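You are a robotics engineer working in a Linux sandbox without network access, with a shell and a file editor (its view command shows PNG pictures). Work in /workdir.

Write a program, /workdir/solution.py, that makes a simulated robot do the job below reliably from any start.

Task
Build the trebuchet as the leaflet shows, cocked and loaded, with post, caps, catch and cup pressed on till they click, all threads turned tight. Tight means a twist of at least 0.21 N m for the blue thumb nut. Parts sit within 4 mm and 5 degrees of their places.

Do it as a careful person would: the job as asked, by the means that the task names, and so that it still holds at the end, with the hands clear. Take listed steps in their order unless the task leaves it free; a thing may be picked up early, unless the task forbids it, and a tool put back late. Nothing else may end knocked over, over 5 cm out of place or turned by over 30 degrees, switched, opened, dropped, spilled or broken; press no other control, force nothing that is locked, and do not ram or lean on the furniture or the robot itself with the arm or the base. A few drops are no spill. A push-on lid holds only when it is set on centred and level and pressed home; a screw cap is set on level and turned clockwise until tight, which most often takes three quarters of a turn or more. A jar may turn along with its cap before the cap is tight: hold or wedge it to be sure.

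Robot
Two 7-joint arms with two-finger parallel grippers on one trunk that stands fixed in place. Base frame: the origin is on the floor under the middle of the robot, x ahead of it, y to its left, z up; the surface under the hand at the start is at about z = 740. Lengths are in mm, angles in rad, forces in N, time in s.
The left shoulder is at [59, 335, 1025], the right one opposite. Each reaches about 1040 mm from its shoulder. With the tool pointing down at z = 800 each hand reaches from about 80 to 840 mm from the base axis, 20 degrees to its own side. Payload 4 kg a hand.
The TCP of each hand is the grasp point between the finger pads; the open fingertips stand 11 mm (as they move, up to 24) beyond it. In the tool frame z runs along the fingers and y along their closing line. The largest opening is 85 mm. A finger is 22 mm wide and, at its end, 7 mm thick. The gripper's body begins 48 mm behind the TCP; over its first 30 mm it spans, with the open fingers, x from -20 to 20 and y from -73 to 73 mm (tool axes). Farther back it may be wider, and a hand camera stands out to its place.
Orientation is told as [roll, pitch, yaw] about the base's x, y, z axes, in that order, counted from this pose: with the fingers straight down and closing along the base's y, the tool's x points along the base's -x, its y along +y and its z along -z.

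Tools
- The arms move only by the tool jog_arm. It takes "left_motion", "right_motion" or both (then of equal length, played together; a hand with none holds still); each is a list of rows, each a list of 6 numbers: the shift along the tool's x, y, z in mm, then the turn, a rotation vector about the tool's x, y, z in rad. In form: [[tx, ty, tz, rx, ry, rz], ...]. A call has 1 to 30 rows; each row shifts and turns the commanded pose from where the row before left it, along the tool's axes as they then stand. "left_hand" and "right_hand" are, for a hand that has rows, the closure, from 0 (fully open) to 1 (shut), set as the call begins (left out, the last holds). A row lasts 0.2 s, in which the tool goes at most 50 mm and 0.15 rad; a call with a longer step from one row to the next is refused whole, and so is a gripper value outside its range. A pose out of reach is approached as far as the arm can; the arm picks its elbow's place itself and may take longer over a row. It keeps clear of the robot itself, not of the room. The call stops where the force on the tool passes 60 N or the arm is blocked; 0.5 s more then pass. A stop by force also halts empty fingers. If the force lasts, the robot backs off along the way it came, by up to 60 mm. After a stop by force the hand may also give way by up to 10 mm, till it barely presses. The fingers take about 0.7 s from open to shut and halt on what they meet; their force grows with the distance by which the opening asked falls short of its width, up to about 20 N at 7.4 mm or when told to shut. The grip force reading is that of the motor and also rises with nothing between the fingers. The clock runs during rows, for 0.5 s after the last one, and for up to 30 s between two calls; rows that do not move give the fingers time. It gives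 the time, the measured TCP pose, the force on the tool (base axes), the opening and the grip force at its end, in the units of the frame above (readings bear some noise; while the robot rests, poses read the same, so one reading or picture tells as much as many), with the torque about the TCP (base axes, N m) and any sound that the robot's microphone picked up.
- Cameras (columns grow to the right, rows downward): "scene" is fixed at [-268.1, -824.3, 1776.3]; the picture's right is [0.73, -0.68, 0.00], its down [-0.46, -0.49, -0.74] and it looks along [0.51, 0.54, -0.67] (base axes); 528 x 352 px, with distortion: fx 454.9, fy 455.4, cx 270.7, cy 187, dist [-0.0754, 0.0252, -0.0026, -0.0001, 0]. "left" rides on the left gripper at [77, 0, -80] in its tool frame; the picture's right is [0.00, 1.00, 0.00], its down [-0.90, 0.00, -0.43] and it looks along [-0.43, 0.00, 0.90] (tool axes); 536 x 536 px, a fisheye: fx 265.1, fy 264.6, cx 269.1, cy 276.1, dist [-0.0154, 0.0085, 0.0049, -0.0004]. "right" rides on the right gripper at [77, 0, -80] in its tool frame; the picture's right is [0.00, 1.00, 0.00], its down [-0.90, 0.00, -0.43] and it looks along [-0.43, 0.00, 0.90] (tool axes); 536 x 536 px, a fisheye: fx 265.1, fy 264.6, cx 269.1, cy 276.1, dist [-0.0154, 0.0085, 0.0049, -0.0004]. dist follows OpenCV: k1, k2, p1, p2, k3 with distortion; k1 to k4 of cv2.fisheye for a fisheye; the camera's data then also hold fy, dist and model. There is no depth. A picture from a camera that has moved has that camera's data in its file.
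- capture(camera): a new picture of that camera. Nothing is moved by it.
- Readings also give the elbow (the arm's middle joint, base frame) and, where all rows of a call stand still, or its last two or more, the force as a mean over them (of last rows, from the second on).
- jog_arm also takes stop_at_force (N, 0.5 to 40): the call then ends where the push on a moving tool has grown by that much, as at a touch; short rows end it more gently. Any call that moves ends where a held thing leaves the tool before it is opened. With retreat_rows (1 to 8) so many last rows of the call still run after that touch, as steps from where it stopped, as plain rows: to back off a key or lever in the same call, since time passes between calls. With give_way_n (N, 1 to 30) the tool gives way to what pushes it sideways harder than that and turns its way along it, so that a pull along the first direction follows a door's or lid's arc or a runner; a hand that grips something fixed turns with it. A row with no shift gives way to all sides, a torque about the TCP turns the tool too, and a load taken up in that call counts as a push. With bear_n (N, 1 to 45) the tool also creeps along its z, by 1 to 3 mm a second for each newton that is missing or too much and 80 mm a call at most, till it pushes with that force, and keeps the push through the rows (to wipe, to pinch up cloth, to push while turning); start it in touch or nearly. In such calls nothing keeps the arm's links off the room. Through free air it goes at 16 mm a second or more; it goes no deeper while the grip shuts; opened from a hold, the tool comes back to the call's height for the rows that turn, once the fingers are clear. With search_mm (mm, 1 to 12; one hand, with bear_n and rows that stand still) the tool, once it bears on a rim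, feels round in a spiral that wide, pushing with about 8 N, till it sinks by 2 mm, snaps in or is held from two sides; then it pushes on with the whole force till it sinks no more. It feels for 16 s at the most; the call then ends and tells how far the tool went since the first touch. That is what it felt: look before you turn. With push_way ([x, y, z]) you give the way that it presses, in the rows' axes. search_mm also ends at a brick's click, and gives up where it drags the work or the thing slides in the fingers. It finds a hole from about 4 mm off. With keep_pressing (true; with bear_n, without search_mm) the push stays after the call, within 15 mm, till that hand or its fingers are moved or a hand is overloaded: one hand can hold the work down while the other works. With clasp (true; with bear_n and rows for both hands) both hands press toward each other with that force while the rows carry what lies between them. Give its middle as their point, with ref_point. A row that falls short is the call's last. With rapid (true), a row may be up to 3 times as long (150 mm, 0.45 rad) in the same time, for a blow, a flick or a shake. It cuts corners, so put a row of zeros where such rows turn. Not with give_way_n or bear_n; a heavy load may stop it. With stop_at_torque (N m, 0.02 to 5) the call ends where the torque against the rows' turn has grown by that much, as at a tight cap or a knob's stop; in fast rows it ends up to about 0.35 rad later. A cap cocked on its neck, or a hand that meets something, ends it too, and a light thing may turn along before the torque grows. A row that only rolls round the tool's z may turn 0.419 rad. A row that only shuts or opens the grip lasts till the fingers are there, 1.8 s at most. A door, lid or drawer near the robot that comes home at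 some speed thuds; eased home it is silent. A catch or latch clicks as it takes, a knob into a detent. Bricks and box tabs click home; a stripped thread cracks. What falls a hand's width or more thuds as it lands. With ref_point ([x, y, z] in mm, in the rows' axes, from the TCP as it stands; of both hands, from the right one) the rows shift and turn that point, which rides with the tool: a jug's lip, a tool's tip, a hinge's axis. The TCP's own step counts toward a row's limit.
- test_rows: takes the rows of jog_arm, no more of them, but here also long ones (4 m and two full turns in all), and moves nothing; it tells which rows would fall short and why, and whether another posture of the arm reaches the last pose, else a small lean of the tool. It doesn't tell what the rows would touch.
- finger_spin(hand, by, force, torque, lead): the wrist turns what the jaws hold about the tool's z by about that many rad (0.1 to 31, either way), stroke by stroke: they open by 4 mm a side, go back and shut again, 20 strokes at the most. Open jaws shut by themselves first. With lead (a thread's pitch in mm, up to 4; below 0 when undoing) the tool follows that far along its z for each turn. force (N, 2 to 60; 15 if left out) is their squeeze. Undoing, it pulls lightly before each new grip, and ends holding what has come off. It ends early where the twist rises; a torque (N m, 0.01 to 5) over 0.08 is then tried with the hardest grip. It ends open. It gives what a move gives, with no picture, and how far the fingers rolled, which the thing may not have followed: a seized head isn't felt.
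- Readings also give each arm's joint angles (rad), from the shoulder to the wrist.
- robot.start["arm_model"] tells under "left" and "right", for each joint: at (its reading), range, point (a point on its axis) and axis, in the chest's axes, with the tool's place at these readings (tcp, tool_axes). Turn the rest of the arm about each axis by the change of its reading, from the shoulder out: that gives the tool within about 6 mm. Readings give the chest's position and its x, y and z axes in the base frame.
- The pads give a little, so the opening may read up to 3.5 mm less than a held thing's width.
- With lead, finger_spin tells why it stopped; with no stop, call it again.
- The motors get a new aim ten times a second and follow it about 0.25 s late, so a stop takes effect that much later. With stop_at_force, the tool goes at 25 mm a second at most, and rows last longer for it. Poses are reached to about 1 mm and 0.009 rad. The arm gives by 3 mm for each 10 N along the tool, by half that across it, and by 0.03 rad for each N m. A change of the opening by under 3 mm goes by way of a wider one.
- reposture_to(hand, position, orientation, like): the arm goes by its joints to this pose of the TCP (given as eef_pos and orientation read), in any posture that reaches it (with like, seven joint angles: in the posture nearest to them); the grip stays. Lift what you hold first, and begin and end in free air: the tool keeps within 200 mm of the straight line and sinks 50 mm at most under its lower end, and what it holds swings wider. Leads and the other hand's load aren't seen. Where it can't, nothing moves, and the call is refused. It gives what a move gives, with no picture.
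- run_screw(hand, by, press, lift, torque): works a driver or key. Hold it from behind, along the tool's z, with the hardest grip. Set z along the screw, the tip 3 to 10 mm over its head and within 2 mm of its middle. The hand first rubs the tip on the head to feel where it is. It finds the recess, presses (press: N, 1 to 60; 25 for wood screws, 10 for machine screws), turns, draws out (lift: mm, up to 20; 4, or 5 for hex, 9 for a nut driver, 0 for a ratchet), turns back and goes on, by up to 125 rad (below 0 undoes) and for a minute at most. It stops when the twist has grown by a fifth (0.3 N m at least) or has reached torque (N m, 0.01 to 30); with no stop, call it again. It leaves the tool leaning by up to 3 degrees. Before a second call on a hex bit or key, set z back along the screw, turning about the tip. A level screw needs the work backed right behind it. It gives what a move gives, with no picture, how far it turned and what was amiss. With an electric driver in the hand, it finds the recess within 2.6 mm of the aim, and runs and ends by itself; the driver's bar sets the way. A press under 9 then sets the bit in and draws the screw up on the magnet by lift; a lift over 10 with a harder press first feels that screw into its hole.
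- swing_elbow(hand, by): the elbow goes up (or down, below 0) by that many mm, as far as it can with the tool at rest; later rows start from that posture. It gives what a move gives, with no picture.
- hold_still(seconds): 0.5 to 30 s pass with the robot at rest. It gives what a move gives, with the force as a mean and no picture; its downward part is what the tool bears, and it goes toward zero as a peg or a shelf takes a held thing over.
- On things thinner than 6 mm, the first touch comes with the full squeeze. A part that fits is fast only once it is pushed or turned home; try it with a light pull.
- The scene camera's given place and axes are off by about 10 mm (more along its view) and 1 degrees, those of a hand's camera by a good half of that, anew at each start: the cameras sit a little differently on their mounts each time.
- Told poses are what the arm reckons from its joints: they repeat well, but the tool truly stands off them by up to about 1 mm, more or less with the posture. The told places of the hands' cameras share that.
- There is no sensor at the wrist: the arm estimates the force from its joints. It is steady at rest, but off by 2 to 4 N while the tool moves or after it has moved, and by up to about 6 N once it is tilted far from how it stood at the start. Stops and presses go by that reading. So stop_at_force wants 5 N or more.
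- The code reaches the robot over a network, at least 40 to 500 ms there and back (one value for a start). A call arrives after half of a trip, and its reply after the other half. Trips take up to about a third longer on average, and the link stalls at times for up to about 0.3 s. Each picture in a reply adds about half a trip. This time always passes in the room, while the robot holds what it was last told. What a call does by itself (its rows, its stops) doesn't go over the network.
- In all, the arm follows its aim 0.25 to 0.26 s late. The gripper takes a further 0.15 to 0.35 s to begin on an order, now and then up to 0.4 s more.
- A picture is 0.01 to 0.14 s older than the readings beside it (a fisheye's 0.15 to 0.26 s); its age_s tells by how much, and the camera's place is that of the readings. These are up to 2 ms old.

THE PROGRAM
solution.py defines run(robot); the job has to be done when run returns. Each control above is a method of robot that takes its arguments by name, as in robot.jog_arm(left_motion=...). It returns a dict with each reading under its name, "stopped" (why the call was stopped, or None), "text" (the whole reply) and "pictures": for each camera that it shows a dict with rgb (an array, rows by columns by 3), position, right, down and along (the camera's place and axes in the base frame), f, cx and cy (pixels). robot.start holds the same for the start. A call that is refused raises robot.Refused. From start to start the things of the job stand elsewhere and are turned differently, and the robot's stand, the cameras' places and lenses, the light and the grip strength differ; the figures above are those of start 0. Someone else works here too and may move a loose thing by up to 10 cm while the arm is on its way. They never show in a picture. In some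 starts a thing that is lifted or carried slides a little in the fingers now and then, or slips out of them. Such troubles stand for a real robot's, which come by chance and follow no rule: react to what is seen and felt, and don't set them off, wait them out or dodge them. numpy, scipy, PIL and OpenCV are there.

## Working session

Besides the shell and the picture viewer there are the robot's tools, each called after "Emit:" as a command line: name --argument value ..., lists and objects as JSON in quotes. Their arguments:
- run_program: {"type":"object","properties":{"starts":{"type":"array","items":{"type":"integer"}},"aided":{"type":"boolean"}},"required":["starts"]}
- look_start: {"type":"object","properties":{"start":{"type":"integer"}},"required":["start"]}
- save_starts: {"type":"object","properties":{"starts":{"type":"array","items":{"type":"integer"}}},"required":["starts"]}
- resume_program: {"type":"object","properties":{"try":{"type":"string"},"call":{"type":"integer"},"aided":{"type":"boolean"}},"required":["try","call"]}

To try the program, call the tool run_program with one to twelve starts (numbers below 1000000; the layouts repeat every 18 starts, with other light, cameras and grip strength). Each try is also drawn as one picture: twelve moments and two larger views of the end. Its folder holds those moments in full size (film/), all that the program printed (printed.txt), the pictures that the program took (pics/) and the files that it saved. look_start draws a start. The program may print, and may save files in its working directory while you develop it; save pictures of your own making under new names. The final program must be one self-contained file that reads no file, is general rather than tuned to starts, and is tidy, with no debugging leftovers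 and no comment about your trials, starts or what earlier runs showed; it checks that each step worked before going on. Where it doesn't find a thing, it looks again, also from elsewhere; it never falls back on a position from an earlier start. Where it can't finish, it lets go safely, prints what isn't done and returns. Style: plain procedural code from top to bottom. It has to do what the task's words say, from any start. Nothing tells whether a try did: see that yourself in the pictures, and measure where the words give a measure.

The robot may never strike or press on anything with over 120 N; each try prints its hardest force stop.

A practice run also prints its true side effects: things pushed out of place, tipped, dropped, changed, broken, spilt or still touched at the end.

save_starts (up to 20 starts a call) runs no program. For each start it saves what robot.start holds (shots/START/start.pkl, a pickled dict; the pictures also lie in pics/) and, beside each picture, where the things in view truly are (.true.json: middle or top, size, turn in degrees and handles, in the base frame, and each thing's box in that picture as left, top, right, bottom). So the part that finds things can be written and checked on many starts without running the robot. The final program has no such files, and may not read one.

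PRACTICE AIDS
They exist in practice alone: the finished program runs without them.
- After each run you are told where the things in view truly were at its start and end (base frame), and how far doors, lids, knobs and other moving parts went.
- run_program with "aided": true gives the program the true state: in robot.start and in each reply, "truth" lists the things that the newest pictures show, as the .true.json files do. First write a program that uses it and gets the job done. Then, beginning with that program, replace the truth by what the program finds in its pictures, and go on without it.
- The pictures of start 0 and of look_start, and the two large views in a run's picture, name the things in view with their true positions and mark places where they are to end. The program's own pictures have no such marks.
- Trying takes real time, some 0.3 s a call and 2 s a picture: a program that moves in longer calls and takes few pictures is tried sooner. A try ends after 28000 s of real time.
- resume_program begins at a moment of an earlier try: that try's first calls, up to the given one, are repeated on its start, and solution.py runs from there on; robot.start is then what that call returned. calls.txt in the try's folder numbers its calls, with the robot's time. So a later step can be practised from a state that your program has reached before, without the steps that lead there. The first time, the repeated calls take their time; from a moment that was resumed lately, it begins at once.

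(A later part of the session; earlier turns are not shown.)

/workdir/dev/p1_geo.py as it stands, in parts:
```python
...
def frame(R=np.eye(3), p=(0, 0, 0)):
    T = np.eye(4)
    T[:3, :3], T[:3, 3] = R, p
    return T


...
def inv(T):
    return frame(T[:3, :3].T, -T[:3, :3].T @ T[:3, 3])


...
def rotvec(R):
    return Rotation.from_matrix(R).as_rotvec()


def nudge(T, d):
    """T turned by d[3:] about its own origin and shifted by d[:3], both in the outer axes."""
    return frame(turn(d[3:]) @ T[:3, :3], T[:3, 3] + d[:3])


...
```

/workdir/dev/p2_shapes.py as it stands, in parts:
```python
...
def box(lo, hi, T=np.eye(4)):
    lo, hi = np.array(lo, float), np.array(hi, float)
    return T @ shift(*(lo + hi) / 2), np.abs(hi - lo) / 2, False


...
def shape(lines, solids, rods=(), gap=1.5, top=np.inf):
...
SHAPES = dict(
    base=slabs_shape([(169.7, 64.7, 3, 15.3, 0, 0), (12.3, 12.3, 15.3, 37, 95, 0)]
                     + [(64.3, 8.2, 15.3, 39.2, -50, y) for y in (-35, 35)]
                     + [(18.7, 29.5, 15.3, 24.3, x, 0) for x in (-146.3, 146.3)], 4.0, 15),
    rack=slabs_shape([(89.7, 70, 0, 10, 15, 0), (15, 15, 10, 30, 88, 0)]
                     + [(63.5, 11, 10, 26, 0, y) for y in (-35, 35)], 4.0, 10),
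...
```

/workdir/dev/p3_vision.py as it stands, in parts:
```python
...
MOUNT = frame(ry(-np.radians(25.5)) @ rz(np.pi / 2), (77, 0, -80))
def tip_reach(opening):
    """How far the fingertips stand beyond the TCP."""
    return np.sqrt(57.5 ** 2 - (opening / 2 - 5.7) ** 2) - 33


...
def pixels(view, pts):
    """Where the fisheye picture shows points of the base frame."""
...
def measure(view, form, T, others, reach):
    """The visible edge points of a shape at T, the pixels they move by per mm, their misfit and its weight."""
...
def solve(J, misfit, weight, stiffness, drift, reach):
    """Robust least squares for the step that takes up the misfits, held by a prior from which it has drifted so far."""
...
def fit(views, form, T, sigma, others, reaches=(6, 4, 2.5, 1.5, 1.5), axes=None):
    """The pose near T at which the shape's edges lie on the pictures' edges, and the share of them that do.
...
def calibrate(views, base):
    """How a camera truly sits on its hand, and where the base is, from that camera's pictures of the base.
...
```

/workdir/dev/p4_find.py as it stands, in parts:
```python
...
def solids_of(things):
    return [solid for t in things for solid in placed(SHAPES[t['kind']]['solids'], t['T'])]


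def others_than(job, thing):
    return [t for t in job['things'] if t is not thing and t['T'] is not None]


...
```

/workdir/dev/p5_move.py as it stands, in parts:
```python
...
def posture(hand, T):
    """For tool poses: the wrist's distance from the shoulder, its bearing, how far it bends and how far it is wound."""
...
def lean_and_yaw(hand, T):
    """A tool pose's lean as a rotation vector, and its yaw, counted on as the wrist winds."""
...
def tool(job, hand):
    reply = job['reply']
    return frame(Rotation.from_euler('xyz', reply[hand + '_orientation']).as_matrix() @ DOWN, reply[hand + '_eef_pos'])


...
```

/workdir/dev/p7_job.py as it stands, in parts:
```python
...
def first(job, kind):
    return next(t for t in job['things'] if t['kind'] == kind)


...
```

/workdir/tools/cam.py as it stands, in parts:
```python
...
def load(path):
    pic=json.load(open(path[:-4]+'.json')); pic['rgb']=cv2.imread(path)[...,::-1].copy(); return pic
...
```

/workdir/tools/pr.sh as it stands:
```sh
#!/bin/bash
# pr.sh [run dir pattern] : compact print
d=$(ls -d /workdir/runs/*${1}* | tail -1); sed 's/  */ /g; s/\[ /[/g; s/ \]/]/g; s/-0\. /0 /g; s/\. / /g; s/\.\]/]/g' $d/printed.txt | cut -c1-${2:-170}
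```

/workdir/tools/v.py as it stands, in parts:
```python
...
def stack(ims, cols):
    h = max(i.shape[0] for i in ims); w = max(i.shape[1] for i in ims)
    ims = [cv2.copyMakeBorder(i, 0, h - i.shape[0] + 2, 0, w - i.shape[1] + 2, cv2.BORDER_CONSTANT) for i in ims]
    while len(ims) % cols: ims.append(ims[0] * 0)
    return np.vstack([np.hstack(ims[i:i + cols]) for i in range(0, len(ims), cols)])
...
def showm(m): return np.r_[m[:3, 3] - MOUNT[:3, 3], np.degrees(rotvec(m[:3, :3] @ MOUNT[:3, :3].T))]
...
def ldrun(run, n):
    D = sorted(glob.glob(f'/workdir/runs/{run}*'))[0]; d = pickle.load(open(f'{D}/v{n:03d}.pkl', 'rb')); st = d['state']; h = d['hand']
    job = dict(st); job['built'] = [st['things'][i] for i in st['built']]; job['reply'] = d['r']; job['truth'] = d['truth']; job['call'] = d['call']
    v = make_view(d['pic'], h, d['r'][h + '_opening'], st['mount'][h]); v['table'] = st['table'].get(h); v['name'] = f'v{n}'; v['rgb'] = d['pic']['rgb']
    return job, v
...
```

```bash
cd /workdir; cat dev/m_fing.py | head -50; cat > /tmp/a.py <<'E'
exec(open('/workdir/tools/v.py').read())
def calib2(views, base, mount0, sig_f, sig_c, sig_z=0.01):
    sigma = np.array([20, 20, sig_z, 1e-5, 1e-5, 0.1] + [12] * 3 + [0.012] * 3 + [sig_f, sig_c, sig_c])
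    drift, start, mount = np.zeros(15), base, mount0
    drift[6:9] = (mount0-MOUNT)[:3,3]; drift[9:12] = rotvec(mount0[:3,:3] @ MOUNT[:3,:3].T)
    for reach in (4, 3, 2, 1.5, 1.5, 1.5):
        rows = []
        for view in views:
            R = view['tool'][:3, :3]; view = dict(view, cam=view['tool'] @ mount, f=view['f']*(1+drift[12]), fy=view['fy']*(1+drift[12]), cx=view['cx']+drift[13], cy=view['cy']+drift[14])
            pts, slope, misfit, weight = measure(view, SHAPES['base'], base, view['fingers'], reach)
            uv = pixels(view, pts); 
            D = np.stack([(pixels(view, pts + 0.1*e) - uv)*10 for e in np.eye(3)], 1)  # n,3,2
            normal = np.array([np.linalg.lstsq(d, s, rcond=None)[0] for d, s in zip(D, slope)])
            rows.append((np.c_[slope, np.cross(pts - base[:3, 3], slope), -slope @ R, -np.cross(pts - view['cam'][:3, 3], slope) @ R, ((uv-(view['cx'],view['cy']))*normal).sum(1), normal], misfit, weight))
        J, misfit, weight = (np.concatenate(column) for column in zip(*rows))
        step = solve(J, misfit, weight, np.diag(1 / sigma ** 2), drift, reach)
        drift = drift + step
        base, mount = nudge(start, drift[:6]), nudge(MOUNT, drift[6:12])
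    r = misfit - J @ step
    return mount, base, float(np.mean(weight * (np.abs(r) < 0.75))), drift, np.sqrt(np.average(np.minimum(r*r,1), weights=weight))
for s in (37,38,39,40,43,44,45,46,49):
    job,_ = ldrun(f'029_start{s}', 15)
    V = [ldrun(f'029_start{s}', n)[1] for n in range(1,15)]
    for h in ('left','right'):
        W = [v for v in V if v['hand']==h]
        out = f'{s} {h[0]} f{W[0]["f"]:.1f} '
        for sf, sc in ((1e-6,1e-4),(0.03,1e-4),(0.03,4)):
            m,b,q,d,rms = calib2(W, first(job,'base')['T'], job['mount'][h], sf, sc)
            out += f'| q{q:.2f} r{rms:.3f} {np.round(d[6:9],1)} ' + (f'f{100*d[12]:.2f} ' if sf>1e-3 else '') + (f'c{np.round(d[13:],1)}' if sc>1 else '')
        print(out)
E
python3 /tmp/a.py
```

```text
import sys; sys.path.insert(0,'/workdir/tools')
import lab
from lab import *
C=cal0(); D5='/workdir/runs/005_start0'; D3='/workdir/runs/003_start0'
import os
def G(n): return getview(n,D3 if os.path.exists(f'{D3}/{n}.pkl') else D5)
def pads(P,w):
    tip=P['tip']-44+np.sqrt(57.5**2-(w/2-5.7)**2); L=[];S=[]
    for s in (-1,1):
        y0,y1=s*(w/2+P['in']),s*(w/2+P['out']); x=P['x']; z0=tip-30
        L+=[np.array([(x,y0,z0),(x,y0,tip),(x,y1,tip),(x,y1,z0)]),np.array([(x,y0,tip),(-x,y0,tip),(-x,y0,z0)])]
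        S+=[solid((-x,y0,z0-7),(x,y1,tip))]
    return shape(L,S,gap=1)
lab.fingers=lambda v,c:[]
for grp in ('lg0 lg25 lg50 lg75 lg90','lb0 lb1 lb2 lb3 lb4 lb5','rb0 rb1 rb2 rb3 rb4 rb5 rb6 rb7'):
    V=[G(n) for n in grp.split()]; k=grp[0]
    P=dict(C,tip=11,x=11,out=7.5); P['in']=0; P['f']=0
    def make(P): return [(v,mount(P,v['hand']),pads(P,v['opening']),np.eye(4),[]) for v in V]
    print([round(C[k+a],2) for a in 'xyzabc'])
    P=dimfit(make,P,{k+a:1 for a in 'xyz'},reaches=(5,4,3,2,2),verbose=True)
    P=dimfit(make,P,{**{k+a:1 for a in 'xyz'},'in':1,'out':1,'x':1},reaches=(3,2,2,1.5))
    if grp[1]=='g': o=overlay(make(P),half=140,scale=2.7,centre=(269,350)); o=[o[0],o[2],o[4]]
    elif k=='r': o+=overlay(make(P),half=140,scale=2.7,centre=(269,350))[1:2]
cv2.imwrite('/workdir/tmp/a.png',stack([i[80:560] for i in o],2))
37 l f265.1 | q0.80 r0.476 [  5.3   0.6 -18.3] | q0.81 r0.467 [  5.2   0.5 -17.4] f-0.31 | q0.81 r0.463 [  5.1   0.4 -17.4] f-0.30 c[-0.6 -0.7]
37 r f265.1 | q0.79 r0.480 [ 0.1 -0.7 -8.8] | q0.79 r0.481 [-0.1 -0.7 -8.2] f-0.23 | q0.79 r0.480 [-0.1 -0.8 -8.2] f-0.24 c[-0.3 -0.1]
38 l f265.1 | q0.79 r0.481 [-1.4 -2.5 -4.7] | q0.79 r0.481 [-1.4 -2.5 -4.6] f-0.05 | q0.79 r0.479 [-1.4 -2.7 -4.6] f-0.04 c[-0.8 -0.3]
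38 r f265.1 | q0.80 r0.487 [5.1 0.9 1.6] | q0.80 r0.477 [4.9 0.8 2.4] f-0.35 | q0.81 r0.466 [4.9 1.  2.5] f-0.37 c[ 0.9 -1.2]
39 l f265.1 | q0.82 r0.456 [-1.5 -1.5 -3.4] | q0.83 r0.441 [-1.7 -1.5 -2.3] f-0.43 | q0.83 r0.433 [-1.7 -1.5 -2.3] f-0.42 c[ 0.1 -1. ]
39 r f265.1 | q0.81 r0.441 [3.1 0.3 3.3] | q0.82 r0.441 [3.2 0.3 3.2] f0.04 | q0.82 r0.438 [3.2 0.3 3.2] f0.03 c[-0.4 -0.2]
40 l f265.1 | q0.82 r0.455 [ 5.  -1.5 -7.7] | q0.83 r0.444 [ 4.8 -1.5 -6.7] f-0.41 | q0.83 r0.444 [ 4.8 -1.6 -6.7] f-0.39 c[-0.5  0.1]
40 r f265.1 | q0.83 r0.443 [0.8 0.3 1.6] | q0.83 r0.438 [0.6 0.4 2.6] f-0.36 | q0.83 r0.436 [0.6 0.4 2.6] f-0.37 c[ 0.  -0.4]
43 l f265.1 | q0.80 r0.469 [ 4.5 -1.3 -2.6] | q0.80 r0.468 [ 4.5 -1.3 -2.4] f-0.09 | q0.81 r0.461 [ 4.5 -1.4 -2.4] f-0.08 c[-0.4 -0.5]
43 r f265.1 | q0.77 r0.501 [ 3.5  3.8 -2. ] | q0.78 r0.493 [ 3.3  3.8 -1.2] f-0.32 | q0.78 r0.490 [ 3.3  3.9 -1.2] f-0.29 c[ 0.6 -0.8]
44 l f265.1 | q0.81 r0.466 [-5.6 -3.8  1.9] | q0.81 r0.454 [-5.7 -3.9  2.8] f-0.36 | q0.81 r0.451 [-5.7 -3.9  2.8] f-0.35 c[-0.  -0.7]
44 r f265.1 | q0.76 r0.507 [-5.2 -2.1 -0.9] | q0.76 r0.504 [-5.3 -2.  -0.4] f-0.21 | q0.76 r0.502 [-5.3 -2.1 -0.5] f-0.20 c[-0.2  0.2]
45 l f265.1 | q0.77 r0.493 [-7.  -0.4  7.3] | q0.77 r0.489 [-7.1 -0.4  7.8] f-0.22 | q0.79 r0.483 [-7.1 -0.5  7.8] f-0.18 c[-0.2 -1.1]
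45 r f265.1 | q0.83 r0.442 [-9.2  4.9  4.1] | q0.83 r0.441 [-9.2  4.9  4.5] f-0.15 | q0.83 r0.438 [-9.2  4.9  4.6] f-0.18 c[-0.3 -0.6]
46 l f265.1 | q0.79 r0.477 [-1.8  4.6 -9.2] | q0.80 r0.469 [-1.9  4.3 -8.2] f-0.36 | q0.81 r0.456 [-2.   4.  -8.2] f-0.37 c[-1.5 -0.7]
46 r f265.1 | q0.81 r0.440 [-5.5 -1.4 10. ] | q0.81 r0.437 [-5.6 -1.4 10.6] f-0.26 | q0.81 r0.436 [-5.6 -1.4 10.6] f-0.26 c[ 0.1 -0.4]
49 l f265.1 | q0.79 r0.494 [ 2.   3.2 -4.6] | q0.79 r0.491 [ 1.8  3.1 -4. ] f-0.24 | q0.81 r0.471 [ 1.9  3.2 -4.1] f-0.17 c[ 0.8 -1.4]
49 r f265.1 | q0.79 r0.478 [ 0.1 -1.4 -8.1] | q0.79 r0.474 [-0.1 -1.4 -7.5] f-0.24 | q0.79 r0.470 [-0.1 -1.4 -7.4] f-0.24 c[-0.3 -0.8]
```

```bash
cd /workdir; cat > /tmp/a.py <<'E'
exec(open('/workdir/tools/v.py').read())
def pads(w):
    tip=tip_reach(w); L=[];S=[]
    for s in (-1,1):
        y0,y1=s*(w/2+1.3),s*(w/2+6.9); x=11; z0=tip-30
        L+=[np.array([(x,y0,z0),(x,y0,tip),(x,y1,tip),(x,y1,z0)]),np.array([(x,y0,tip),(-x,y0,tip),(-x,y0,z0)])]
        S+=[box((-x,y0,z0-7),(x,y1,tip))]
    return shape(L,S,gap=1)
for s in (37,39):
  for n in (1,3,6,8,11,12,13,14,15,16,17,18,19,20,21,22,23,24,25,26):
    job,v = ldrun(f'029_start{s}', n); j2,_=ldrun(f'029_start{s}', 15); v['cam']=v['tool']@j2['mount'][v['hand']]
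    B=first(j2,'base'); 
    T,q = fit([v], SHAPES['base'], B['T'], (3,3,5,5e-4,5e-4,0.02), solids_of(others_than(job,first(job,'base'))))
    P,p = fit([dict(v,fingers=[])], pads(v['opening']), v['tool'], (3,3,3,1e-4,1e-4,1e-4), [], (5,4,3,2,1.5))
    print(s,n,v['hand'][0], f'w{v["opening"]:.0f} z{v["tool"][2,3]:.0f}', (v['tool']-tool(job,v['hand']))[:3,3], 'base', (T-B['T'])[:3,3], f'{q:.2f}', 'pads', (inv(v['tool'])@P)[:3,3], f'{p:.2f}')
E
python3 /tmp/a.py
```

```text
37 1 l w85 z1006 [ 1.78  0.4  -4.15] base [ 0.11  0.27 -0.67] 0.82 pads [ 1.96  0.04 -1.84] 0.59
37 3 l w85 z981 [ 0.18  1.11 -3.99] base [ 0.15 -0.06 -0.94] 0.77 pads [ 1.9   0.05 -1.8 ] 0.57
37 6 r w85 z1010 [-0.16 -0.28  0.06] base [-0.63  0.8   0.31] 0.71 pads [0.01 0.31 1.9 ] 0.68
37 8 r w85 z985 [-0.19 -0.11  0.21] base [-1.15  0.03 -0.6 ] 0.80 pads [-0.03  0.32  1.9 ] 0.54
37 11 r w85 z830 [-0.08  0.13  0.08] base [-0.72  0.11  0.12] 0.87 pads [-0.03  0.36  1.93] 0.55
37 12 r w85 z830 [-0.07 -0.01  0.13] base [-0.79  0.37  0.21] 0.90 pads [0.06 0.33 2.02] 0.57
37 13 l w85 z825 [-2.06 -0.66 -4.04] base [ 0.04 -0.28  0.13] 0.90 pads [ 1.99  0.04 -1.72] 0.62
37 14 l w85 z825 [ 2.11 -0.44 -3.9 ] base [-0.06  0.    0.31] 0.94 pads [ 1.99  0.06 -1.65] 0.56
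37 15 r w62 z835 [-0.22 -0.08 -0.07] base [-0.83 -0.45 -0.17] 0.60 pads [-0.12  0.32  3.29] 0.49
37 16 r w62 z775 [-0.17 -0.03 -0.07] base [-0.24  0.21  0.84] 0.93 pads [0.02 0.33 2.92] 0.51
37 17 r w50 z824 [0.06 0.07 0.02] base [-0.64  0.41 -0.18] 0.91 pads [-0.44  0.2  -8.49] 0.61
37 18 r w58 z847 [-0.35  0.03 -0.02] base [-0.71  0.36 -0.31] 0.96 pads [0.   0.27 3.14] 0.40
37 19 l w62 z829 [-0.67  2.28 -4.04] base [ 0.05 -0.03 -0.77] 0.88 pads [ 1.74  0.07 -0.33] 0.49
37 20 l w62 z772 [-0.38  2.29 -3.52] base [ 0.37 -0.15  0.12] 0.81 pads [ 1.84  0.06 -0.29] 0.56
37 21 l w50 z821 [ 0.06 -3.51 -3.53] base [-0.17 -0.88 -0.34] 0.49 pads [ 1.57  0.02 -7.16] 0.58
37 22 l w50 z805 [-0.1  -3.53 -3.79] base [-0.24  0.17 -0.51] 0.52 pads [  1.57  -0.01 -11.9 ] 0.66
37 23 l w58 z844 [ 0.32 -3.41 -3.48] base [-0.34 -0.17 -0.26] 0.69 pads [ 2.09  0.01 -0.44] 0.57
37 24 l w20 z952 [ 0.28 -2.51 -4.1 ] base [-1.31 -0.4   0.2 ] 0.91 pads [1.49 0.01 3.81] 0.37
37 25 l w20 z891 [ 0.03 -2.22 -4.34] base [-1.53  0.17 -0.39] 0.74 pads [-1.16 -0.77 -2.89] 0.65
37 26 l w8 z946 [ 0.05  1.5  -4.26] base [ 0.21  0.43 -0.63] 0.79 pads [-2.47 -0.03 -0.62] 0.42
39 1 l w85 z1011 [-0.3   0.03 -0.45] base [ 0.3  -0.3  -1.81] 0.87 pads [0.19 0.13 1.71] 0.50
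39 3 l w85 z985 [-0.39  0.32 -0.27] base [ 0.05  0.1  -0.96] 0.83 pads [ 0.32 -0.09  2.15] 0.39
39 6 r w85 z1010 [ 0.12  0.32 -0.1 ] base [-0.35 -0.15  0.89] 0.75 pads [-0.08  0.37  1.75] 0.54
39 8 r w85 z984 [-0.18  0.23 -0.23] base [-0.01  0.17 -0.82] 0.86 pads [-0.03  0.35  4.6 ] 0.49
39 11 r w85 z830 [ 0.15  0.32 -0.34] base [-0.02  0.03 -0.24] 0.92 pads [-0.16  0.4   1.68] 0.54
39 12 r w85 z830 [0.42 0.25 0.11] base [-0.06  0.31  0.4 ] 0.88 pads [-0.11  0.4   1.78] 0.57
39 13 l w85 z829 [-0.39  0.23 -0.4 ] base [ 0.04 -0.24  0.12] 0.92 pads [0.34 0.17 1.66] 0.58
39 14 l w85 z830 [-0.16  0.31 -0.17] base [-0.04 -0.23  0.44] 0.92 pads [0.18 0.14 1.69] 0.49
39 15 r w63 z835 [ 0.19  0.68 -0.24] base [0. 0. 0.] 0.00 pads [-0.41  0.33  3.65] 0.56
39 16 r w63 z775 [-0.1   0.36 -0.13] base [0. 0. 0.] 0.00 pads [-0.53  0.36  3.51] 0.53
39 17 r w50 z825 [-0.11  0.24 -0.18] base [-0.05  0.11 -0.32] 0.86 pads [-0.83  0.37  0.06] 0.42
39 18 r w58 z851 [ 0.14  0.2  -0.1 ] base [ 0.07  0.16 -0.17] 0.93 pads [-0.16  0.32  3.06] 0.43
39 19 r w63 z833 [ 0.    0.37 -0.09] base [-0.94  0.5  -0.95] 0.89 pads [-0.25  0.35  2.93] 0.46
39 20 r w63 z775 [ 0.05  0.41 -0.61] base [-2.23  0.47 -1.21] 0.62 pads [-0.26  0.38  2.98] 0.44
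39 21 r w50 z826 [ 0.24  0.22 -0.03] base [ 0.13 -0.04 -0.46] 0.53 pads [-0.07  0.33 -4.39] 0.49
39 22 r w58 z849 [ 0.02  0.3  -0.07] base [ 0.14 -0.37 -0.5 ] 0.71 pads [-0.04  0.36  2.49] 0.57
39 23 l w20 z957 [-0.03  0.6  -0.36] base [ 0.01  0.49 -0.66] 0.78 pads [-0.07  0.04 -4.04] 0.35
39 24 l w20 z897 [-0.07  0.01 -0.29] base [-0.38 -0.05 -0.72] 0.63 pads [-0.15  0.06 -3.9 ] 0.33
39 25 l w8 z950 [-0.18  0.06 -0.29] base [ 0.15  0.31 -0.69] 0.74 pads [-2.35  0.09 -0.15] 0.45
39 26 l w16 z962 [-0.14  0.26 -0.31] base [ 0.07  0.48 -0.6 ] 0.79 pads [-0.46  0.12 -0.94] 0.39
```

```bash
cd /workdir; cat > /tmp/a.py <<'E'
exec(open('/workdir/tools/v.py').read())
for D in sorted(glob.glob('/workdir/runs/02[89]_start*')):
    o = D[-7:]
    for h in ('left','right'):
        E=[]
        for n in range(1,40):
            d=pickle.load(open(f'{D}/v{n:03d}.pkl','rb'))
            if d['hand']!=h: continue
            p=d['pic']; told = frame(Rotation.from_matrix(np.c_[p['right'], p['down'], p['along']]).as_matrix(), p['position'])
            E.append(showm(inv(tool(dict(reply=d['r']),h))@told))
        o += f' {h[0]} {np.round(np.mean(E,0),1)} sd {np.std(E,0)[:3].mean():.2f} {np.std(E,0)[3:].mean():.2f}'
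    print(o)
print({k:v for k,v in p.items() if k!='rgb'}, d['r'][h+'_orientation'], d['r'][h+'_eef_pos'])
E
python3 /tmp/a.py
```

```text
_start0 l [ 0.1 -0.   0.3 -0.  -0.  -0. ] sd 0.28 0.05 r [-0.1 -0.  -0.   0.   0.  -0. ] sd 0.17 0.05
start23 l [-0.  -0.1  0.3  0.   0.   0. ] sd 0.33 0.05 r [-0.2 -0.1 -0.  -0.   0.   0. ] sd 0.19 0.05
start24 l [-0.3  0.2  0.2 -0.   0.   0.1] sd 0.27 0.04 r [-0.   0.  -0.1  0.   0.   0. ] sd 0.18 0.04Traceback (most recent call last):
  File "/tmp/a.py", line 7, in <module>
    d=pickle.load(open(f'{D}/v{n:03d}.pkl','rb'))
                  ~~~~^^^^^^^^^^^^^^^^^^^^^^^^^^
FileNotFoundError: [Errno 2] No such file or directory: '/workdir/runs/028_start33/v024.pkl'
```

```bash
cd /workdir; sed -i "s#02\[89\]_start#029_start#" /tmp/a.py; python3 /tmp/a.py; python3 - <<'E'
exec(open('/workdir/tools/v.py').read())
for s in range(18):
    d=pickle.load(open(f'/workdir/shots/{s}/start.pkl','rb')); o=str(s)
    for h in ('left','right'):
        p=d['pictures'][h]; told = frame(Rotation.from_matrix(np.c_[p['right'], p['down'], p['along']]).as_matrix(), p['position'])
        o+=f' {np.round(showm(inv(tool(dict(reply=d),h))@told),1)}'
    print(o)
E
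```

```text
start37 l [-1.9  0.   4.2  0.   0.   0.1] sd 0.34 0.04 r [-0.  -0.1  0.  -0.   0.   0.1] sd 0.15 0.04
start38 l [-0.1  0.2  0.4 -0.   0.1 -0. ] sd 0.37 0.09 r [-0.1 -0.   0.  -0.1  0.  -0. ] sd 0.20 0.08
start39 l [-0.2  0.3  0.3  0.1 -0.   0.1] sd 0.24 0.06 r [ 0.  -0.   0.1 -0.   0.1  0.1] sd 0.19 0.05
start40 l [-0.1  0.3  0.4  0.   0.   0. ] sd 0.34 0.04 r [ 0.1 -0.1  0.2 -0.   0.  -0. ] sd 0.21 0.04
start43 l [-0.2 -0.2  0.3 -0.   0.  -0. ] sd 0.33 0.04 r [-0.   0.1  0.1 -0.  -0.  -0. ] sd 0.20 0.05
start44 l [-0.   0.2  0.4 -0.  -0.   0. ] sd 0.36 0.06 r [-0.1 -0.1  0.   0.   0.   0. ] sd 0.19 0.05
start45 l [ 0.1  0.3  0.3  0.1 -0.  -0. ] sd 0.25 0.06 r [-0.  -0.   0.  -0.1  0.1  0. ] sd 0.20 0.07
start46 l [-0.2  0.2  0.3  0.   0.  -0. ] sd 0.30 0.04 r [-0.  -0.1  0.1 -0.   0.  -0. ] sd 0.15 0.04
start47 l [0.  0.4 0.3 0.  0.1 0.1] sd 0.30 0.06 r [-0.1 -0.1 -0.  -0.  -0.   0.1] sd 0.19 0.07
start48 l [-0.2  0.4  0.3 -0.   0.  -0. ] sd 0.29 0.03 r [-0. -0.  0. -0.  0. -0.] sd 0.20 0.04
start49 l [-0.1 -0.2  0.4 -0.   0.   0. ] sd 0.33 0.05 r [-0.1  0.1  0.1 -0.  -0.   0. ] sd 0.18 0.04
start50 l [-0.  -0.3  0.4 -0.   0.   0. ] sd 0.32 0.05 r [ 0.  -0.1  0.1 -0.   0.   0. ] sd 0.21 0.05
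{'position': array([650.3, 159.1, 941.6]), 'right': array([ 0., -1.,  0.]), 'down': array([-0.98, -0.  ,  0.2 ]), 'along': array([-0.2 , -0.  , -0.98]), 'f': 265.1, 'cx': 269.1, 'cy': 276.1, 'fy': 264.6, 'dist': array([-0.02,  0.01,  0.  , -0.  ]), 'model': 'fisheye', 'age_s': 0.222} [0.002, 0.0, -0.7] [329.5, -449.3, 1061.2]
0 [-0.7 -0.2  0.3 -0.1  0.1  0. ] [ 0.  -0.1  0.3 -0.   0.  -0. ]
1 [ 0.  -0.5  0.4 -0.1 -0.  -0.1] [ 0.2 -0.1 -0.1 -0.   0.1 -0.1]
2 [ 0.8  0.2  0.4 -0.   0.   0. ] [ 0.1  0.2  0.1 -0.  -0.  -0. ]
3 [ 0.5  0.1  0.4  0.  -0.1  0. ] [-0.3  0.2  0.3 -0.  -0.1 -0. ]
4 [ 0.8 -0.6  0.6 -0.   0.1  0.1] [0.1 0.1 0.3 0.  0.  0.1]
5 [ 0.2  0.   0.5 -0.   0.1 -0. ] [ 0.2  0.1 -0.   0.1  0.  -0. ]
6 [ 0.   0.5  0.3  0.  -0.  -0.1] [ 0.2  0.1  0.2  0.  -0.  -0. ]
7 [ 0.7  0.1  0.6 -0.  -0.  -0. ] [-0.1  0.3  0.   0.  -0.1  0. ]
8 [ 0.6 -0.6  0.8  0.1  0.   0.1] [0.1 0.1 0.2 0.  0.  0.1]
9 [-0.6  0.4  0.3  0.   0.  -0. ] [-0.3 -0.1  0.1  0.1  0.1 -0.1]
10 [ 0.4 -0.4  0.3  0.  -0.   0. ] [ 0.3  0.   0.2 -0.  -0.1  0.1]
11 [ 0.1  0.2  0.5  0.   0.1 -0. ] [-0.1  0.2 -0.2  0.   0.1 -0.1]
12 [ 0.4  0.6  0.5  0.  -0.1  0. ] [-0.4  0.   0.2 -0.   0.  -0. ]
13 [-0.4 -0.6  0.6 -0.   0.   0.1] [ 0.  -0.   0.1  0.   0.1  0.2]
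14 [ 0.4 -0.4  0.4  0.1  0.1  0.1] [ 0.1 -0.1  0.4  0.   0.1  0.1]
15 [ 0.4  0.2  0.2 -0.   0.   0.1] [-0.1  0.2  0.2  0.   0.   0. ]
16 [ 0.3  0.7  0.5 -0.  -0.  -0. ] [-0.4  0.2  0.1 -0.   0.   0. ]
17 [-0.5  0.3  0.8  0.1 -0.1 -0. ] [-0.3 -0.3 -0.1 -0.  -0.  -0.1]
```

```bash
cd /workdir; cat > /tmp/a.py <<'E'
exec(open('/workdir/tools/v.py').read())
for s in (37,38,39,40,43,44,45,46,49):
    job,_ = ldrun(f'029_start{s}', 15)
    JV = [ldrun(f'029_start{s}', n) for n in range(1,15)]
    out=str(s)
    for h in ('left','right'):
        W = [v for j,v in JV if v['hand']==h]
        m,b,q = calibrate(W, first(job,'base')['T'])
        W2 = [dict(v, tool=tool(j,h)) for j,v in JV if v['hand']==h]
        m2,b2,q2 = calibrate(W2, first(job,'base')['T'])
        out+=f' | {h[0]} {q:.3f} {q2:.3f} {np.round(b[:2,3],1)} {np.round(b2[:2,3],1)}'
    print(out, [t['centre'] for t in JV[-1][0]['truth'] if 'base' in t['name']])
d=pickle.load(open('/workdir/runs/029_start37/ls.pkl','rb')); p=d['pic']; told = frame(Rotation.from_matrix(np.c_[p['right'], p['down'], p['along']]).as_matrix(), p['position']); print(showm(inv(tool(dict(reply=d['r']),'left'))@told), list(p['right']))
E
python3 /tmp/a.py
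```

```text
37 | l 0.799 0.794 [557.1 -50. ] [557.1 -49.4] | r 0.793 0.801 [556.3 -49.9] [556.4 -49.8] [[557.0, -50.0, 759.0]]
38 | l 0.789 0.789 [564.  -58.9] [564.4 -57.8] | r 0.804 0.803 [564.2 -58.6] [564. -58.] [[564.0, -58.0, 759.0]]
39 | l 0.817 0.821 [594.8   8. ] [595.1   7.5] | r 0.816 0.816 [594.9   8.2] [594.5   7.8] [[595.0, 8.0, 759.0]]
40 | l 0.821 0.827 [518.6 -86.9] [519.4 -86.7] | r 0.829 0.839 [518.5 -86.9] [518.6 -87.2] [[519.0, -87.0, 759.0]]
43 | l 0.805 0.795 [ 589.6 -102.6] [ 589.8 -103.1] | r 0.773 0.759 [ 589.7 -103.4] [ 589.5 -103.1] [[589.0, -103.0, 759.0]]
44 | l 0.807 0.803 [570.4  72.8] [571.1  72.7] | r 0.758 0.764 [570.9  73.3] [571.1  72.9] [[571.0, 73.0, 759.0]]
45 | l 0.770 0.770 [ 507.4 -140.2] [ 507.3 -140.4] | r 0.831 0.815 [ 507.4 -140. ] [ 507.1 -140.4] [[507.0, -140.0, 759.0]]
46 | l 0.790 0.802 [565.3 -72.8] [565.6 -73.3] | r 0.810 0.817 [565.6 -73.3] [565.6 -73.4] [[566.0, -73.0, 759.0]]
49 | l 0.789 0.772 [566.2  15.5] [565.8  15.7] | r 0.789 0.795 [566.4  16. ] [566.3  16.5] [[566.0, 16.0, 759.0]]
[-1.7  -0.75  4.4   0.03 -0.05  0.1 ] [np.float64(-0.0002), np.float64(1.0), np.float64(-0.0006)]
```

```bash
cd /workdir; tools/pr.sh 029_start45 150 | sed -n '30,66p'; echo ...; tools/pr.sh 029_start46 150 | grep -B7 -A12 "NOT TAKEN 0.0" | head -32; cat > /tmp/a.py <<'E'
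exec(open('/workdir/tools/v.py').read())
for n in range(1,60):
    job,v=ldrun('029_start45',n)
    c=[t['centre'][:2] for t in job['truth'] if 'cap' in t['name']]
    if n in (1,2,3,4,5) or n>44: print(n, job['reply']['clock'], c)
E
python3 /tmp/a.py
```

```text
[107s c45 v14] TAKE block right cost1.9 w50 tips[0 0 13.7] [455.6 -448.1 774.9] y-11 t0.0 
[120s c49 v15] judge block 1 1 q0.63 [455.3 -447.8 740] y168 t0.0 err[-0.7 0.2 -0.2]
[124s c51 v15] down free [-0.4 -0.4 -0.3] r0.2 F [-0.6 -0.4 0.5]
[131s c56 v16] taken 50.2 [-0.5 0 -0.2]
[136s c59 v17] inhand s0.88 [-0.7 0.3 0.3] [0.3 0.3 0.1] err[-0.7 -0.3 -0.3]
[141s c61 v17] down TOUCH [-0.3 -0.9 0.1] r0.1 F [-0.1 -1.6 -2.6]
[146s c66 v18] judge block 1 1 q0.56 [509.6 -286.3 754.8] y-89 t0.3 err[-0.4 0.7 -0.4]
[146s c66 v18] IS_SEATED True
[146s c66 v18] TAKE block right cost1.9 w30 tips[0 0 16.3] [392.6 -257.7 777.1] y88 t0.0 
[149s c69 v19] judge block 1 1 q0.64 [392.6 -257.7 769.7] y-1 t0.0 err[-0.4 0.3 -0.2]
[154s c71 v19] down free [0.4 0.6 0.6] r0.2 F [0.1 0.6 1]
[160s c76 v20] taken 30.0 [0.3 0 -0.8]
[164s c77 v20] PUT False
[168s c80 v21] inhand s0.91 [-0.5 0.3 -0.1] [-0.1 0.4 -0.4] err[0 0.1 0.1]
[172s c82 v21] down TOUCH [-0.1 0.2 0.5] r0.3 F [-0.3 0.8 -2.6]
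[176s c85 v21] TAKE block right cost1.9 w30 tips[0 0 17.7] [393 -257.6 776.2] y90 t0.0 
[178s c88 v22] judge block 1 1 q0.75 [393.8 -257.1 770.2] y1 t0.0 err[0.8 -0.1 0.4]
[182s c90 v22] down free [-0.1 -0.4 -0] r0.1 F [-0.5 1 1.2]
[189s c95 v23] taken 30.0 [-0.4 0 0]
[193s c96 v23] PUT False
[198s c99 v24] inhand s0.87 [-0.3 -0.2 0.6] [0 0.3 1.1] err[0 0.2 -0.1]
[201s c101 v24] down TOUCH [0.3 -0.2 -0.3] r0.3 F [-0.4 -0.3 -2.5]
[205s c104 v24] TAKE block left cost1.9 w30 tips[0 0 17.7] [393.5 -257.2 776.2] y-90 t0.0 
[215s c108 v25] judge block 1 1 q0.65 [393.4 -257 770.2] y-179 t0.0 err[-0.6 -1 0.3]
[219s c110 v25] down free [0.4 -0.3 0.2] r0.5 F [1.1 0.7 0.2]
[224s c115 v26] taken 30.0 [0.2 0 -0.2]
[230s c118 v27] inhand s0.80 [-0.3 0.2 0.3] [0.2 -0.8 0.2] err[-0.1 -0.6 -0.7]
[234s c120 v27] down TOUCH [0.3 0.5 6.4] r0.4 F [0.3 1.4 -5.4]
[236s c121 v27] press 8 {} [0.3 -0.1 -6.4] F [-3 4.4 5.1]
[241s c126 v28] judge block 1 1 q0.80 [505.2 5.9 785] y-89 t0.1 err[0.2 -0.1 0.1]
[241s c126 v28] IS_SEATED True
[241s c126 v28] TAKE tower left cost0.1 w8.2 tips[0 0 121] [630.8 176.2 896.4] y-89 t0.5 
[247s c129 v29] judge tower 1 1 q0.81 [630.9 174.3 750.9] y92 t0.4 err[0 -1.1 0.9]
[252s c131 v29] down free [0.3 0.1 0.6] r0.5 F [1.9 0 0.8]
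[258s c136 v30] taken 7.9 [0.3 0 -1.4]
[263s c139 v31] inhand s0.83 [0 0.2 7.6] [0.1 0.1 0.1] err[-0.7 -1.6 -7.2]
[269s c141 v31] down TOUCH [0 -1.5 -6.4] r0.2 F [0.1 1.2 -0.1]
...
[506s c232 v49] > jog_arm {'stop_at_force': 6} heard: snap
[506s c232 v49] down free [0.5 -0.3 0] r0.2 F [-0.1 0.2 3]
[513s c237 v50] judge catch 1 1 q0.54 [561.1 -167.4 899.8] y-91 t0.2 err[0.1 -0.5 0.1]
[513s c237 v50] IS_SEATED True
[513s c237 v50] TAKE cap left cost3.8 w34.5 tips[0 0 1.9] [521.3 412.9 765.2] y-67 t0.0 
[527s c241 v51] judge cap 1 1 q0.88 [521.2 412.6 740] y-157 t0.0 err[0.2 -0.4 0.4]
[532s c243 v51] down free [0.1 -0.3 -0.2] r0.3 F [0.2 -0.2 -0.3]
[540s c248 v52] NOT TAKEN 0.0 
[540s c248 v52] TAKE cap left cost3.8 w34.5 tips[0 0 1.9] [733.8 358.1 765.2] y-148 t0.0 
[542s c249 v52] > jog_arm {} stopped in row 1 (left hand): the held thing left the tool; the commanded pose is now the measured one
[546s c252 v53] BACK_OFF False
[546s c252 v53] NOT TAKEN 0.0 
[546s c252 v53] TAKE cap left cost3.8 w34.5 tips[0 0 1.9] [733.8 358.1 765.2] y32 t0.0 
[553s c255 v54] judge cap 1 1 q0.77 [733.5 357.8 740] y-58 t0.0 err[-0.5 -0.2 0.4]
[558s c257 v54] down free [0.3 -0.2 -1] r0.2 F [0.8 -0.9 0.7]
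[566s c262 v55] taken 34.6 [-0.2 0 0]
[573s c265 v56] inhand s0.93 [0 0.4 0.6] [-0.1 0.2 0.1] err[-1.3 -0.8 -0]
[578s c267 v56] > jog_arm {'stop_at_force': 6} heard: snap
[578s c267 v56] down free [0 0 0.4] r0.1 F [1.5 -1.1 2.6]
[584s c272 v57] judge cap 1 1 q0.78 [601.7 -24.4 904.7] y-93 t0.1 err[-1.3 -0.4 -0.9]
[584s c272 v57] IS_SEATED True
[584s c272 v57] TAKE cap left cost3.3 w34.5 tips[0 0 1.9] [521.2 412.5 765.2] y-67 t0.0 
[591s c275 v58] judge cap 1 1 q0.88 [522.3 409.3 740] y-157 t0.0 err[0.3 0.3 0.4]
[596s c277 v58] down free [-0.4 0.2 0.3] r0.2 F [1.2 -0.6 -0.1]
1 7.5 [[429.0, 62.0], [730.0, 217.0]]
2 11.0 [[429.0, 62.0], [730.0, 217.0]]
3 16.1 [[429.0, 62.0], [730.0, 217.0]]
4 19.7 [[429.0, 62.0], [730.0, 217.0]]
5 23.5 [[429.0, 62.0], [730.0, 217.0]]
45 401.4 [[429.0, 62.0], [730.0, 217.0]]
46 406.6 [[429.0, 62.0], [730.0, 217.0]]
47 421.5 [[429.0, 62.0], [730.0, 217.0]]
48 434.1 [[429.0, 62.0]]
49 446.5 [[429.0, 62.0]]
50 451.8 [[429.0, 62.0]]
51 462.7 [[429.0, 62.0]]
52 473.4 [[429.0, 62.0], [730.0, 217.0]]
53 479.1 [[429.0, 62.0], [730.0, 217.0]]
54 484.5 [[429.0, 62.0], [730.0, 217.0]]
55 496.6 [[429.0, 62.0], [730.0, 217.0]]
56 505.9 [[429.0, 62.0], [730.0, 217.0]]
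57 522.4 [[429.0, 62.0], [694.0, 259.0]]
58 526.6 [[429.0, 62.0], [694.0, 259.0]]
59 531.8 [[429.0, 62.0], [694.0, 259.0]]
```

```bash
cd /workdir; sed -n '76,80p' runs/029_start45/calls.txt | cut -c1-400; cat > /tmp/a.py <<'E'
exec(open('/workdir/tools/v.py').read())
for n in (19,20,21,22,23,24):
    job,v=ldrun('029_start45',n); h=v['hand']; T=tool(job,h)
    print(n, T[:3,3], np.degrees(lean_and_yaw(h,T)[1]).round(), np.array(posture(h,T)), job['reply'][h+'_joint angles'], [ (F[:3,3], np.degrees(lean_and_yaw(h,F)[1]).round(), np.array(posture(h,F))) for F in job['failed'][h]])
d=pickle.load(open('/workdir/runs/029_start45/ls.pkl','rb'))['r']; print([j['range'] for j in d['arm_model']['right']['joints']] if 'joints' in d['arm_model']['right'] else d['arm_model']['right'])
E
python3 /tmp/a.py; tools/pr.sh 029_start50 150 | grep -E "rack|tower" | head -30
```

```text
76 159.7 s jog_arm
77 163.5 s jog_arm
78 167.2 s jog_arm
79 168.3 s hold_still
80 168.4 s capture
19 [ 392.2 -257.6  837.2] -92.0 [362.93   0.23   0.58   1.82] [2.494, -0.757, 1.925, 2.178, 0.949, 0.915, 0.386] []
20 [ 393.2 -257.3  778. ] -90.0 [348.62   0.23   0.38   1.8 ] [2.597, -0.867, 2.087, 2.225, 1.166, 0.805, 0.241] []
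21 [ 391.3 -257.3  802.2] -90.0 [351.23   0.23   0.45   1.81] [2.494, -1.415, 1.414, 2.218, 1.356, 1.599, -0.023] [(array([504.53,   6.66, 792.34]), np.float64(-179.0), array([566.69,   0.65,   0.89,   3.78]))]
22 [ 392.7 -257.1  836.3] -90.0 [362.77   0.23   0.57   1.81] [2.491, -1.356, 1.34, 2.18, 1.265, 1.634, 0.0] [(array([504.53,   6.66, 792.34]), np.float64(-179.0), array([566.69,   0.65,   0.89,   3.78]))]
23 [ 393.8 -257.6  776.1] -89.0 [348.34   0.23   0.37   1.79] [2.499, -1.473, 1.464, 2.227, 1.431, 1.595, -0.012] [(array([504.53,   6.66, 792.34]), np.float64(-179.0), array([566.69,   0.65,   0.89,   3.78]))]
24 [ 392.7 -257.4  799.7] -90.0 [352.47   0.22   0.45   1.78] [2.478, -1.058, 1.758, 2.215, 1.237, 1.129, 0.15] [(array([504.53,   6.66, 792.34]), np.float64(-179.0), array([566.69,   0.65,   0.89,   3.78])), (array([504.53,   6.66, 790.94]), np.float64(1.0), array([566.5 ,   0.65,   0.88,   0.64]))]
{'at': [2.09492, -0.67981, 1.35228, 1.63537, 0.66427, 1.65614, 2.40576], 'range': [[-3.05433, 3.05433], [-2.19911, 2.19911], [-3.05433, 3.05433], [0.03491, 2.53073], [-3.05433, 3.05433], [-2.04204, 2.04204], [-3.05433, 3.05433]], 'point': [[60.0, -330.0, -128.4], [64.7, -327.3, 0.0], [136.4, -438.6, 163.6], [198.9, -549.6, 331.1], [349.3, -406.8, 352.9], [427.5, -335.9, 362.0], [427.5, -335.8, 194.6]], 'axis': [[0.0, 0.0, 1.0], [-0.8658, -0.5004, 0.0], [-0.3146, 0.5443, -0.7777], [-0.5676, 0.5488, 0.6137], [-0.7389, -0.6683, -0.0858], [-0.6708, 0.7417, -0.0006], [-0.0008, 0.0, 1.0]], 'slides': [False, False, False, False, False, False, False], 'tcp': [427.6, -335.8, 52.5], 'tool_axes': [[-1.0, 0.0007, -0.0008], [0.0007, 1.0, 0.0], [0.0008, 0.0, -1.0]]}
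[52s c32 v10] judge rack 10 10 q0.70 [611.6 365.7 740] y-82 t0.0 
[52s c32 v10] judge tower 10 14 q0.63 [646.9 370.6 750.8] y-82 t0.8 
[52s c32 v10] judge tower 10 14 q0.65 [644.2 369 750.2] y-82 t5.1 
[200s c95 v23] TAKE tower left cost3.8 w27.8 tips[0 -6 135] [638.8 370.4 909.6] y8 t0.8 
[216s c99 v24] judge tower 1 1 q0.56 [646.4 371.1 750.5] y-82 t0.2 err[0.1 0.1 0.5]
[246s c117 v27] judge tower 1 1 q0.68 [649.9 61.9 754.9] y-90 t0.0 err[-0.1 -0.1 -0.1]
[246s c117 v27] TAKE tower left cost0.1 w8.2 tips[0 0 121] [656.3 373.3 895.1] y98 t5.1 
[252s c120 v28] judge tower 1 1 q0.36 [641.6 382.3 750.4] y-82 t5.8 err[73.6 21.6 -0]
[252s c120 v28] judge tower 1 9 q0.21 [542.3 347 740] y43 t0.0 err[-33.7 -14 -10]
[252s c120 v28] TAKE tower left cost0.1 w8.2 tips[0 0 121] [656.2 382.9 895.1] y98 t5.8 
[257s c123 v29] judge tower 1 1 q0.41 [641.2 382.1 750.5] y-82 t6.3 err[73.9 22.5 -0]
[257s c123 v29] judge tower 1 8 q0.20 [546.3 330.7 740] y77 t0.0 err[-29.7 -30.3 -10]
[265s c128 v30] TAKE tower left cost0.1 w8.2 tips[0 0 121] [657 384.6 895.1] y98 t6.3 
[268s c131 v31] judge tower 1 1 q0.39 [640.9 382.2 750.6] y-82 t7.0 err[74.6 22.7 -0]
[268s c131 v31] judge tower 1 9 q0.32 [545 345.5 740] y43 t0.0 err[-31 -15.5 -10]
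[277s c136 v32] TAKE tower left cost0.1 w8.2 tips[0 0 121] [658.5 384.9 894.9] y98 t7.0 
[280s c139 v33] judge tower 1 1 q0.37 [640.5 386.4 750.6] y-82 t7.4 err[74.8 25.9 -0.1]
[280s c139 v33] judge tower 1 9 q0.25 [542.8 301.1 740] y54 t0.0 err[-33.2 -59.9 -10]
[289s c144 v34] TAKE tower left cost0.1 w8.2 tips[0 0 121] [659.2 387.4 894.8] y98 t7.4 
[292s c147 v35] judge tower 1 1 q0.36 [640 386.6 750.6] y-82 t7.9 err[75 26.3 -0.1]
[292s c147 v35] judge tower 1 8 q0.33 [541.9 343.3 740] y42 t0.0 err[-34.1 -17.7 -10]
[300s c152 v36] TAKE tower left cost0.1 w8.2 tips[0 0 121] [660 387.9 894.7] y98 t7.9 
[303s c155 v37] judge tower 1 1 q0.36 [640.3 386.4 750.7] y-82 t8.3 err[75.9 26.4 -0.2]
[303s c155 v37] judge tower 1 8 q0.20 [543.8 329.4 740] y75 t0.0 err[-32.2 -31.6 -10]
[311s c160 v38] TAKE tower left cost0.2 w8.2 tips[0 0 121] [661.3 388.1 894.6] y98 t8.3 
[314s c163 v39] judge tower 1 1 q0.38 [639.8 386.8 750.8] y-82 t8.9 err[76.2 26.6 -0.2]
[314s c163 v39] judge tower 1 7 q0.20 [543.4 331.4 740] y75 t0.0 err[-32.6 -29.6 -10]
[322s c168 v40] TAKE tower left cost0.3 w8.2 tips[0 0 121] [662.3 388.2 894.5] y98 t8.9 
[326s c171 v41] judge tower 1 1 q0.35 [640.1 386.5 750.8] y-82 t9.2 err[76.9 26.2 -0.3]
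[326s c171 v41] judge tower 1 10 q0.19 [544.2 299.9 740] y33 t0.0 err[-31.8 -61.1 -10]
```

```bash
cd /workdir; cat > /tmp/a.py <<'E'
exec(open('/workdir/tools/v.py').read())
np.set_printoptions(precision=1)
for D in sorted(glob.glob('/workdir/runs/029_start*')):
    s=pickle.load(open(D+'/ls.pkl','rb'))['r']; o=D[-2:]
    R=[pickle.load(open(f,'rb'))['r'] for f in sorted(glob.glob(D+'/v*.pkl'))]
    for h in ('left','right'):
        J=np.array([r[h+'_joint angles'] for r in R])
        print(o,h[0],np.array(s[h+'_joint angles']),'min',J.min(0),'max',J.max(0),'elbow z',min(r[h+'_elbow'][2] for r in R))
E
python3 /tmp/a.py | sed 's/  */ /g'
```

```text
37 l [-0.2 0.6 -0.8 1.5 0.4 1.3 2.5] min [-0.9 -0.1 -0.8 0.6 -0.7 0.5 -1.4] max [1. 1.2 0.9 2. 0.6 1.6 2.9] elbow z 1174.1
37 r [-0.5 0.6 -1.2 1.5 0.5 1.4 2.4] min [-1.9 -0. -1.9 0.6 -0.5 0.5 -1. ] max [0.7 1.2 0.6 2.1 0.9 1.7 2.9] elbow z 1186.9
38 l [-0.1 0.4 -0.6 1.5 0.3 1.3 2.6] min [-0.7 -0. -0.9 0.7 -0.3 0.4 -1.5] max [1. 1.2 0.5 2.2 0.8 1.6 2.9] elbow z 1180.0
38 r [-0.5 0.6 -1.1 1.5 0.5 1.4 2.5] min [-1.8 -0. -1.8 0.6 -0. 0.4 -1.8] max [0.6 1.3 0. 2.1 1.1 1.7 2.9] elbow z 1140.0
39 l [-0.7 0.5 -1.2 1.6 0.5 1.4 2.5] min [-1. -0. -1. 0.4 -0.3 0.5 -1.3] max [0.6 1.3 0.5 2. 0.6 1.6 2.9] elbow z 1119.9
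39 r [-0. 0.4 -0.7 1.4 0.2 1.5 2.5] min [-0.9 -0. -0.6 0.8 -0.6 0.4 -1.3] max [0.8 1.2 0.6 2.1 0.5 1.5 2.9] elbow z 1193.9
40 l [ 0. 0.6 -0.7 1.3 0.4 1.4 2.5] min [-1.3 -0. -0.9 0.9 -0.2 0.5 -1.5] max [0.9 1.1 0.4 2.1 0.7 1.5 2.9] elbow z 1210.0
40 r [-0.7 0.6 -1.4 1.5 0.6 1.6 2.5] min [-1.7 -0. -1.9 0.7 -0.6 0.2 -1.6] max [0.7 1.2 0.6 2.4 1.1 1.6 2.9] elbow z 1181.2
43 l [-0.1 0.3 -0.6 1.5 0.2 1.5 2.6] min [-0.6 -0. -0.6 0.7 -0.3 0.8 -1.5] max [0.8 1.1 0.4 1.9 0.6 1.6 2.9] elbow z 1203.9
43 r [-0.8 0.6 -1.5 1.5 0.6 1.6 2.5] min [-1.7 -0. -1.9 0.6 -0.4 0.5 -1.7] max [0.8 1.4 0.4 1.9 1. 1.7 2.9] elbow z 1099.1
44 l [-0.7 0.6 -1.3 1.6 0.6 1.4 2.5] min [-1. -0. -1.2 0.4 -1.3 0.1 -1.5] max [1.1 1.3 1.5 2.3 1.7 2. 2.9] elbow z 1138.8
44 r [ 0.6 0.3 -0.2 1.5 0.1 1.4 2.4] min [-0.1 -0.1 -0.1 0.6 -0.6 1. -0.7] max [1.1 1.2 1. 1.9 0.1 1.4 2.9] elbow z 1168.0
45 l [ 0.7 0.3 -0.1 1.5 0. 1.4 2.4] min [-0.6 -0.1 -0.4 0.6 -0.6 0.5 -1.2] max [1.1 1.1 0.9 2. 0.3 1.6 2.9] elbow z 1200.0
45 r [ 2.1 -0.7 1.4 1.6 0.7 1.7 2.4] min [-0.2 -1.5 -0.7 1. -1.2 0.6 -2. ] max [3. 1.1 2.5 2.2 1.4 2. 2.8] elbow z 1071.9
46 l [-0.6 0.5 -1.1 1.6 0.4 1.3 2.6] min [-0.8 -0.1 -0.9 0.6 -0.7 0.5 -1.5] max [1.1 1.2 1.1 2. 0.6 1.7 2.9] elbow z 1174.0
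46 r [-0.1 0.3 -0.7 1.5 0.2 1.4 2.5] min [-1.7 -0. -1.8 0.6 -0.3 0.4 -1.5] max [0.7 1.3 0.3 1.9 0.7 1.7 2.9] elbow z 1153.1
47 l [ 0.1 0.5 -0.5 1.3 0.2 1.4 2.6] min [-0.4 -0. -0.6 0.8 -0.3 0.6 -0.6] max [1.1 1.1 0.3 1.9 0.4 1.4 2.9] elbow z 1227.8
47 r [-0.8 0.6 -1.5 1.6 0.6 1.5 2.4] min [-1.7 0.4 -2. 1.4 0.2 0.5 -1.4] max [ 0.4 1.1 -0.3 2.1 1. 1.7 2.2] elbow z 1226.0
48 l [ 0.1 0.6 -0.6 1.3 0.3 1.3 2.5] min [-0.7 -0. -0.6 1.2 -0.2 1. -0.5] max [0.8 0.9 0.3 1.8 0.5 1.3 2.9] elbow z 1279.0
48 r [-0.5 0.5 -1.1 1.5 0.5 1.4 2.5] min [-1.7 0. -1.8 0.9 -0.7 0.4 -1.9] max [0.5 1.1 0.3 2.2 1.9 1.6 2.9] elbow z 1214.1
49 l [-0.1 0.3 -0.7 1.5 0.2 1.4 2.5] min [-0.8 -0. -0.8 0.6 -0.3 0.4 -1.7] max [0.8 1.2 0.3 2.1 0.7 1.8 2.9] elbow z 1193.1
49 r [-0.2 0.5 -0.8 1.4 0.4 1.4 2.5] min [-1.2 -0. -0.8 0.8 -1.1 0.1 -1.3] max [1. 1.3 1.2 2.4 0.7 1.5 2.9] elbow z 1134.9
50 l [-0.3 0.6 -0.9 1.5 0.4 1.3 2.5] min [-1. -0. -0.8 0.5 -0.2 1.1 -1.5] max [0.5 1.1 0.2 1.8 0.6 1.8 2.9] elbow z 1227.0
50 r [ 0. 0.4 -0.7 1.4 0.2 1.4 2.5] min [-0.7 -0. -0.5 0.8 -0.2 0.4 -0.8] max [0.9 1.1 0.2 1.9 0.5 1.5 2.9] elbow z 1217.0
```

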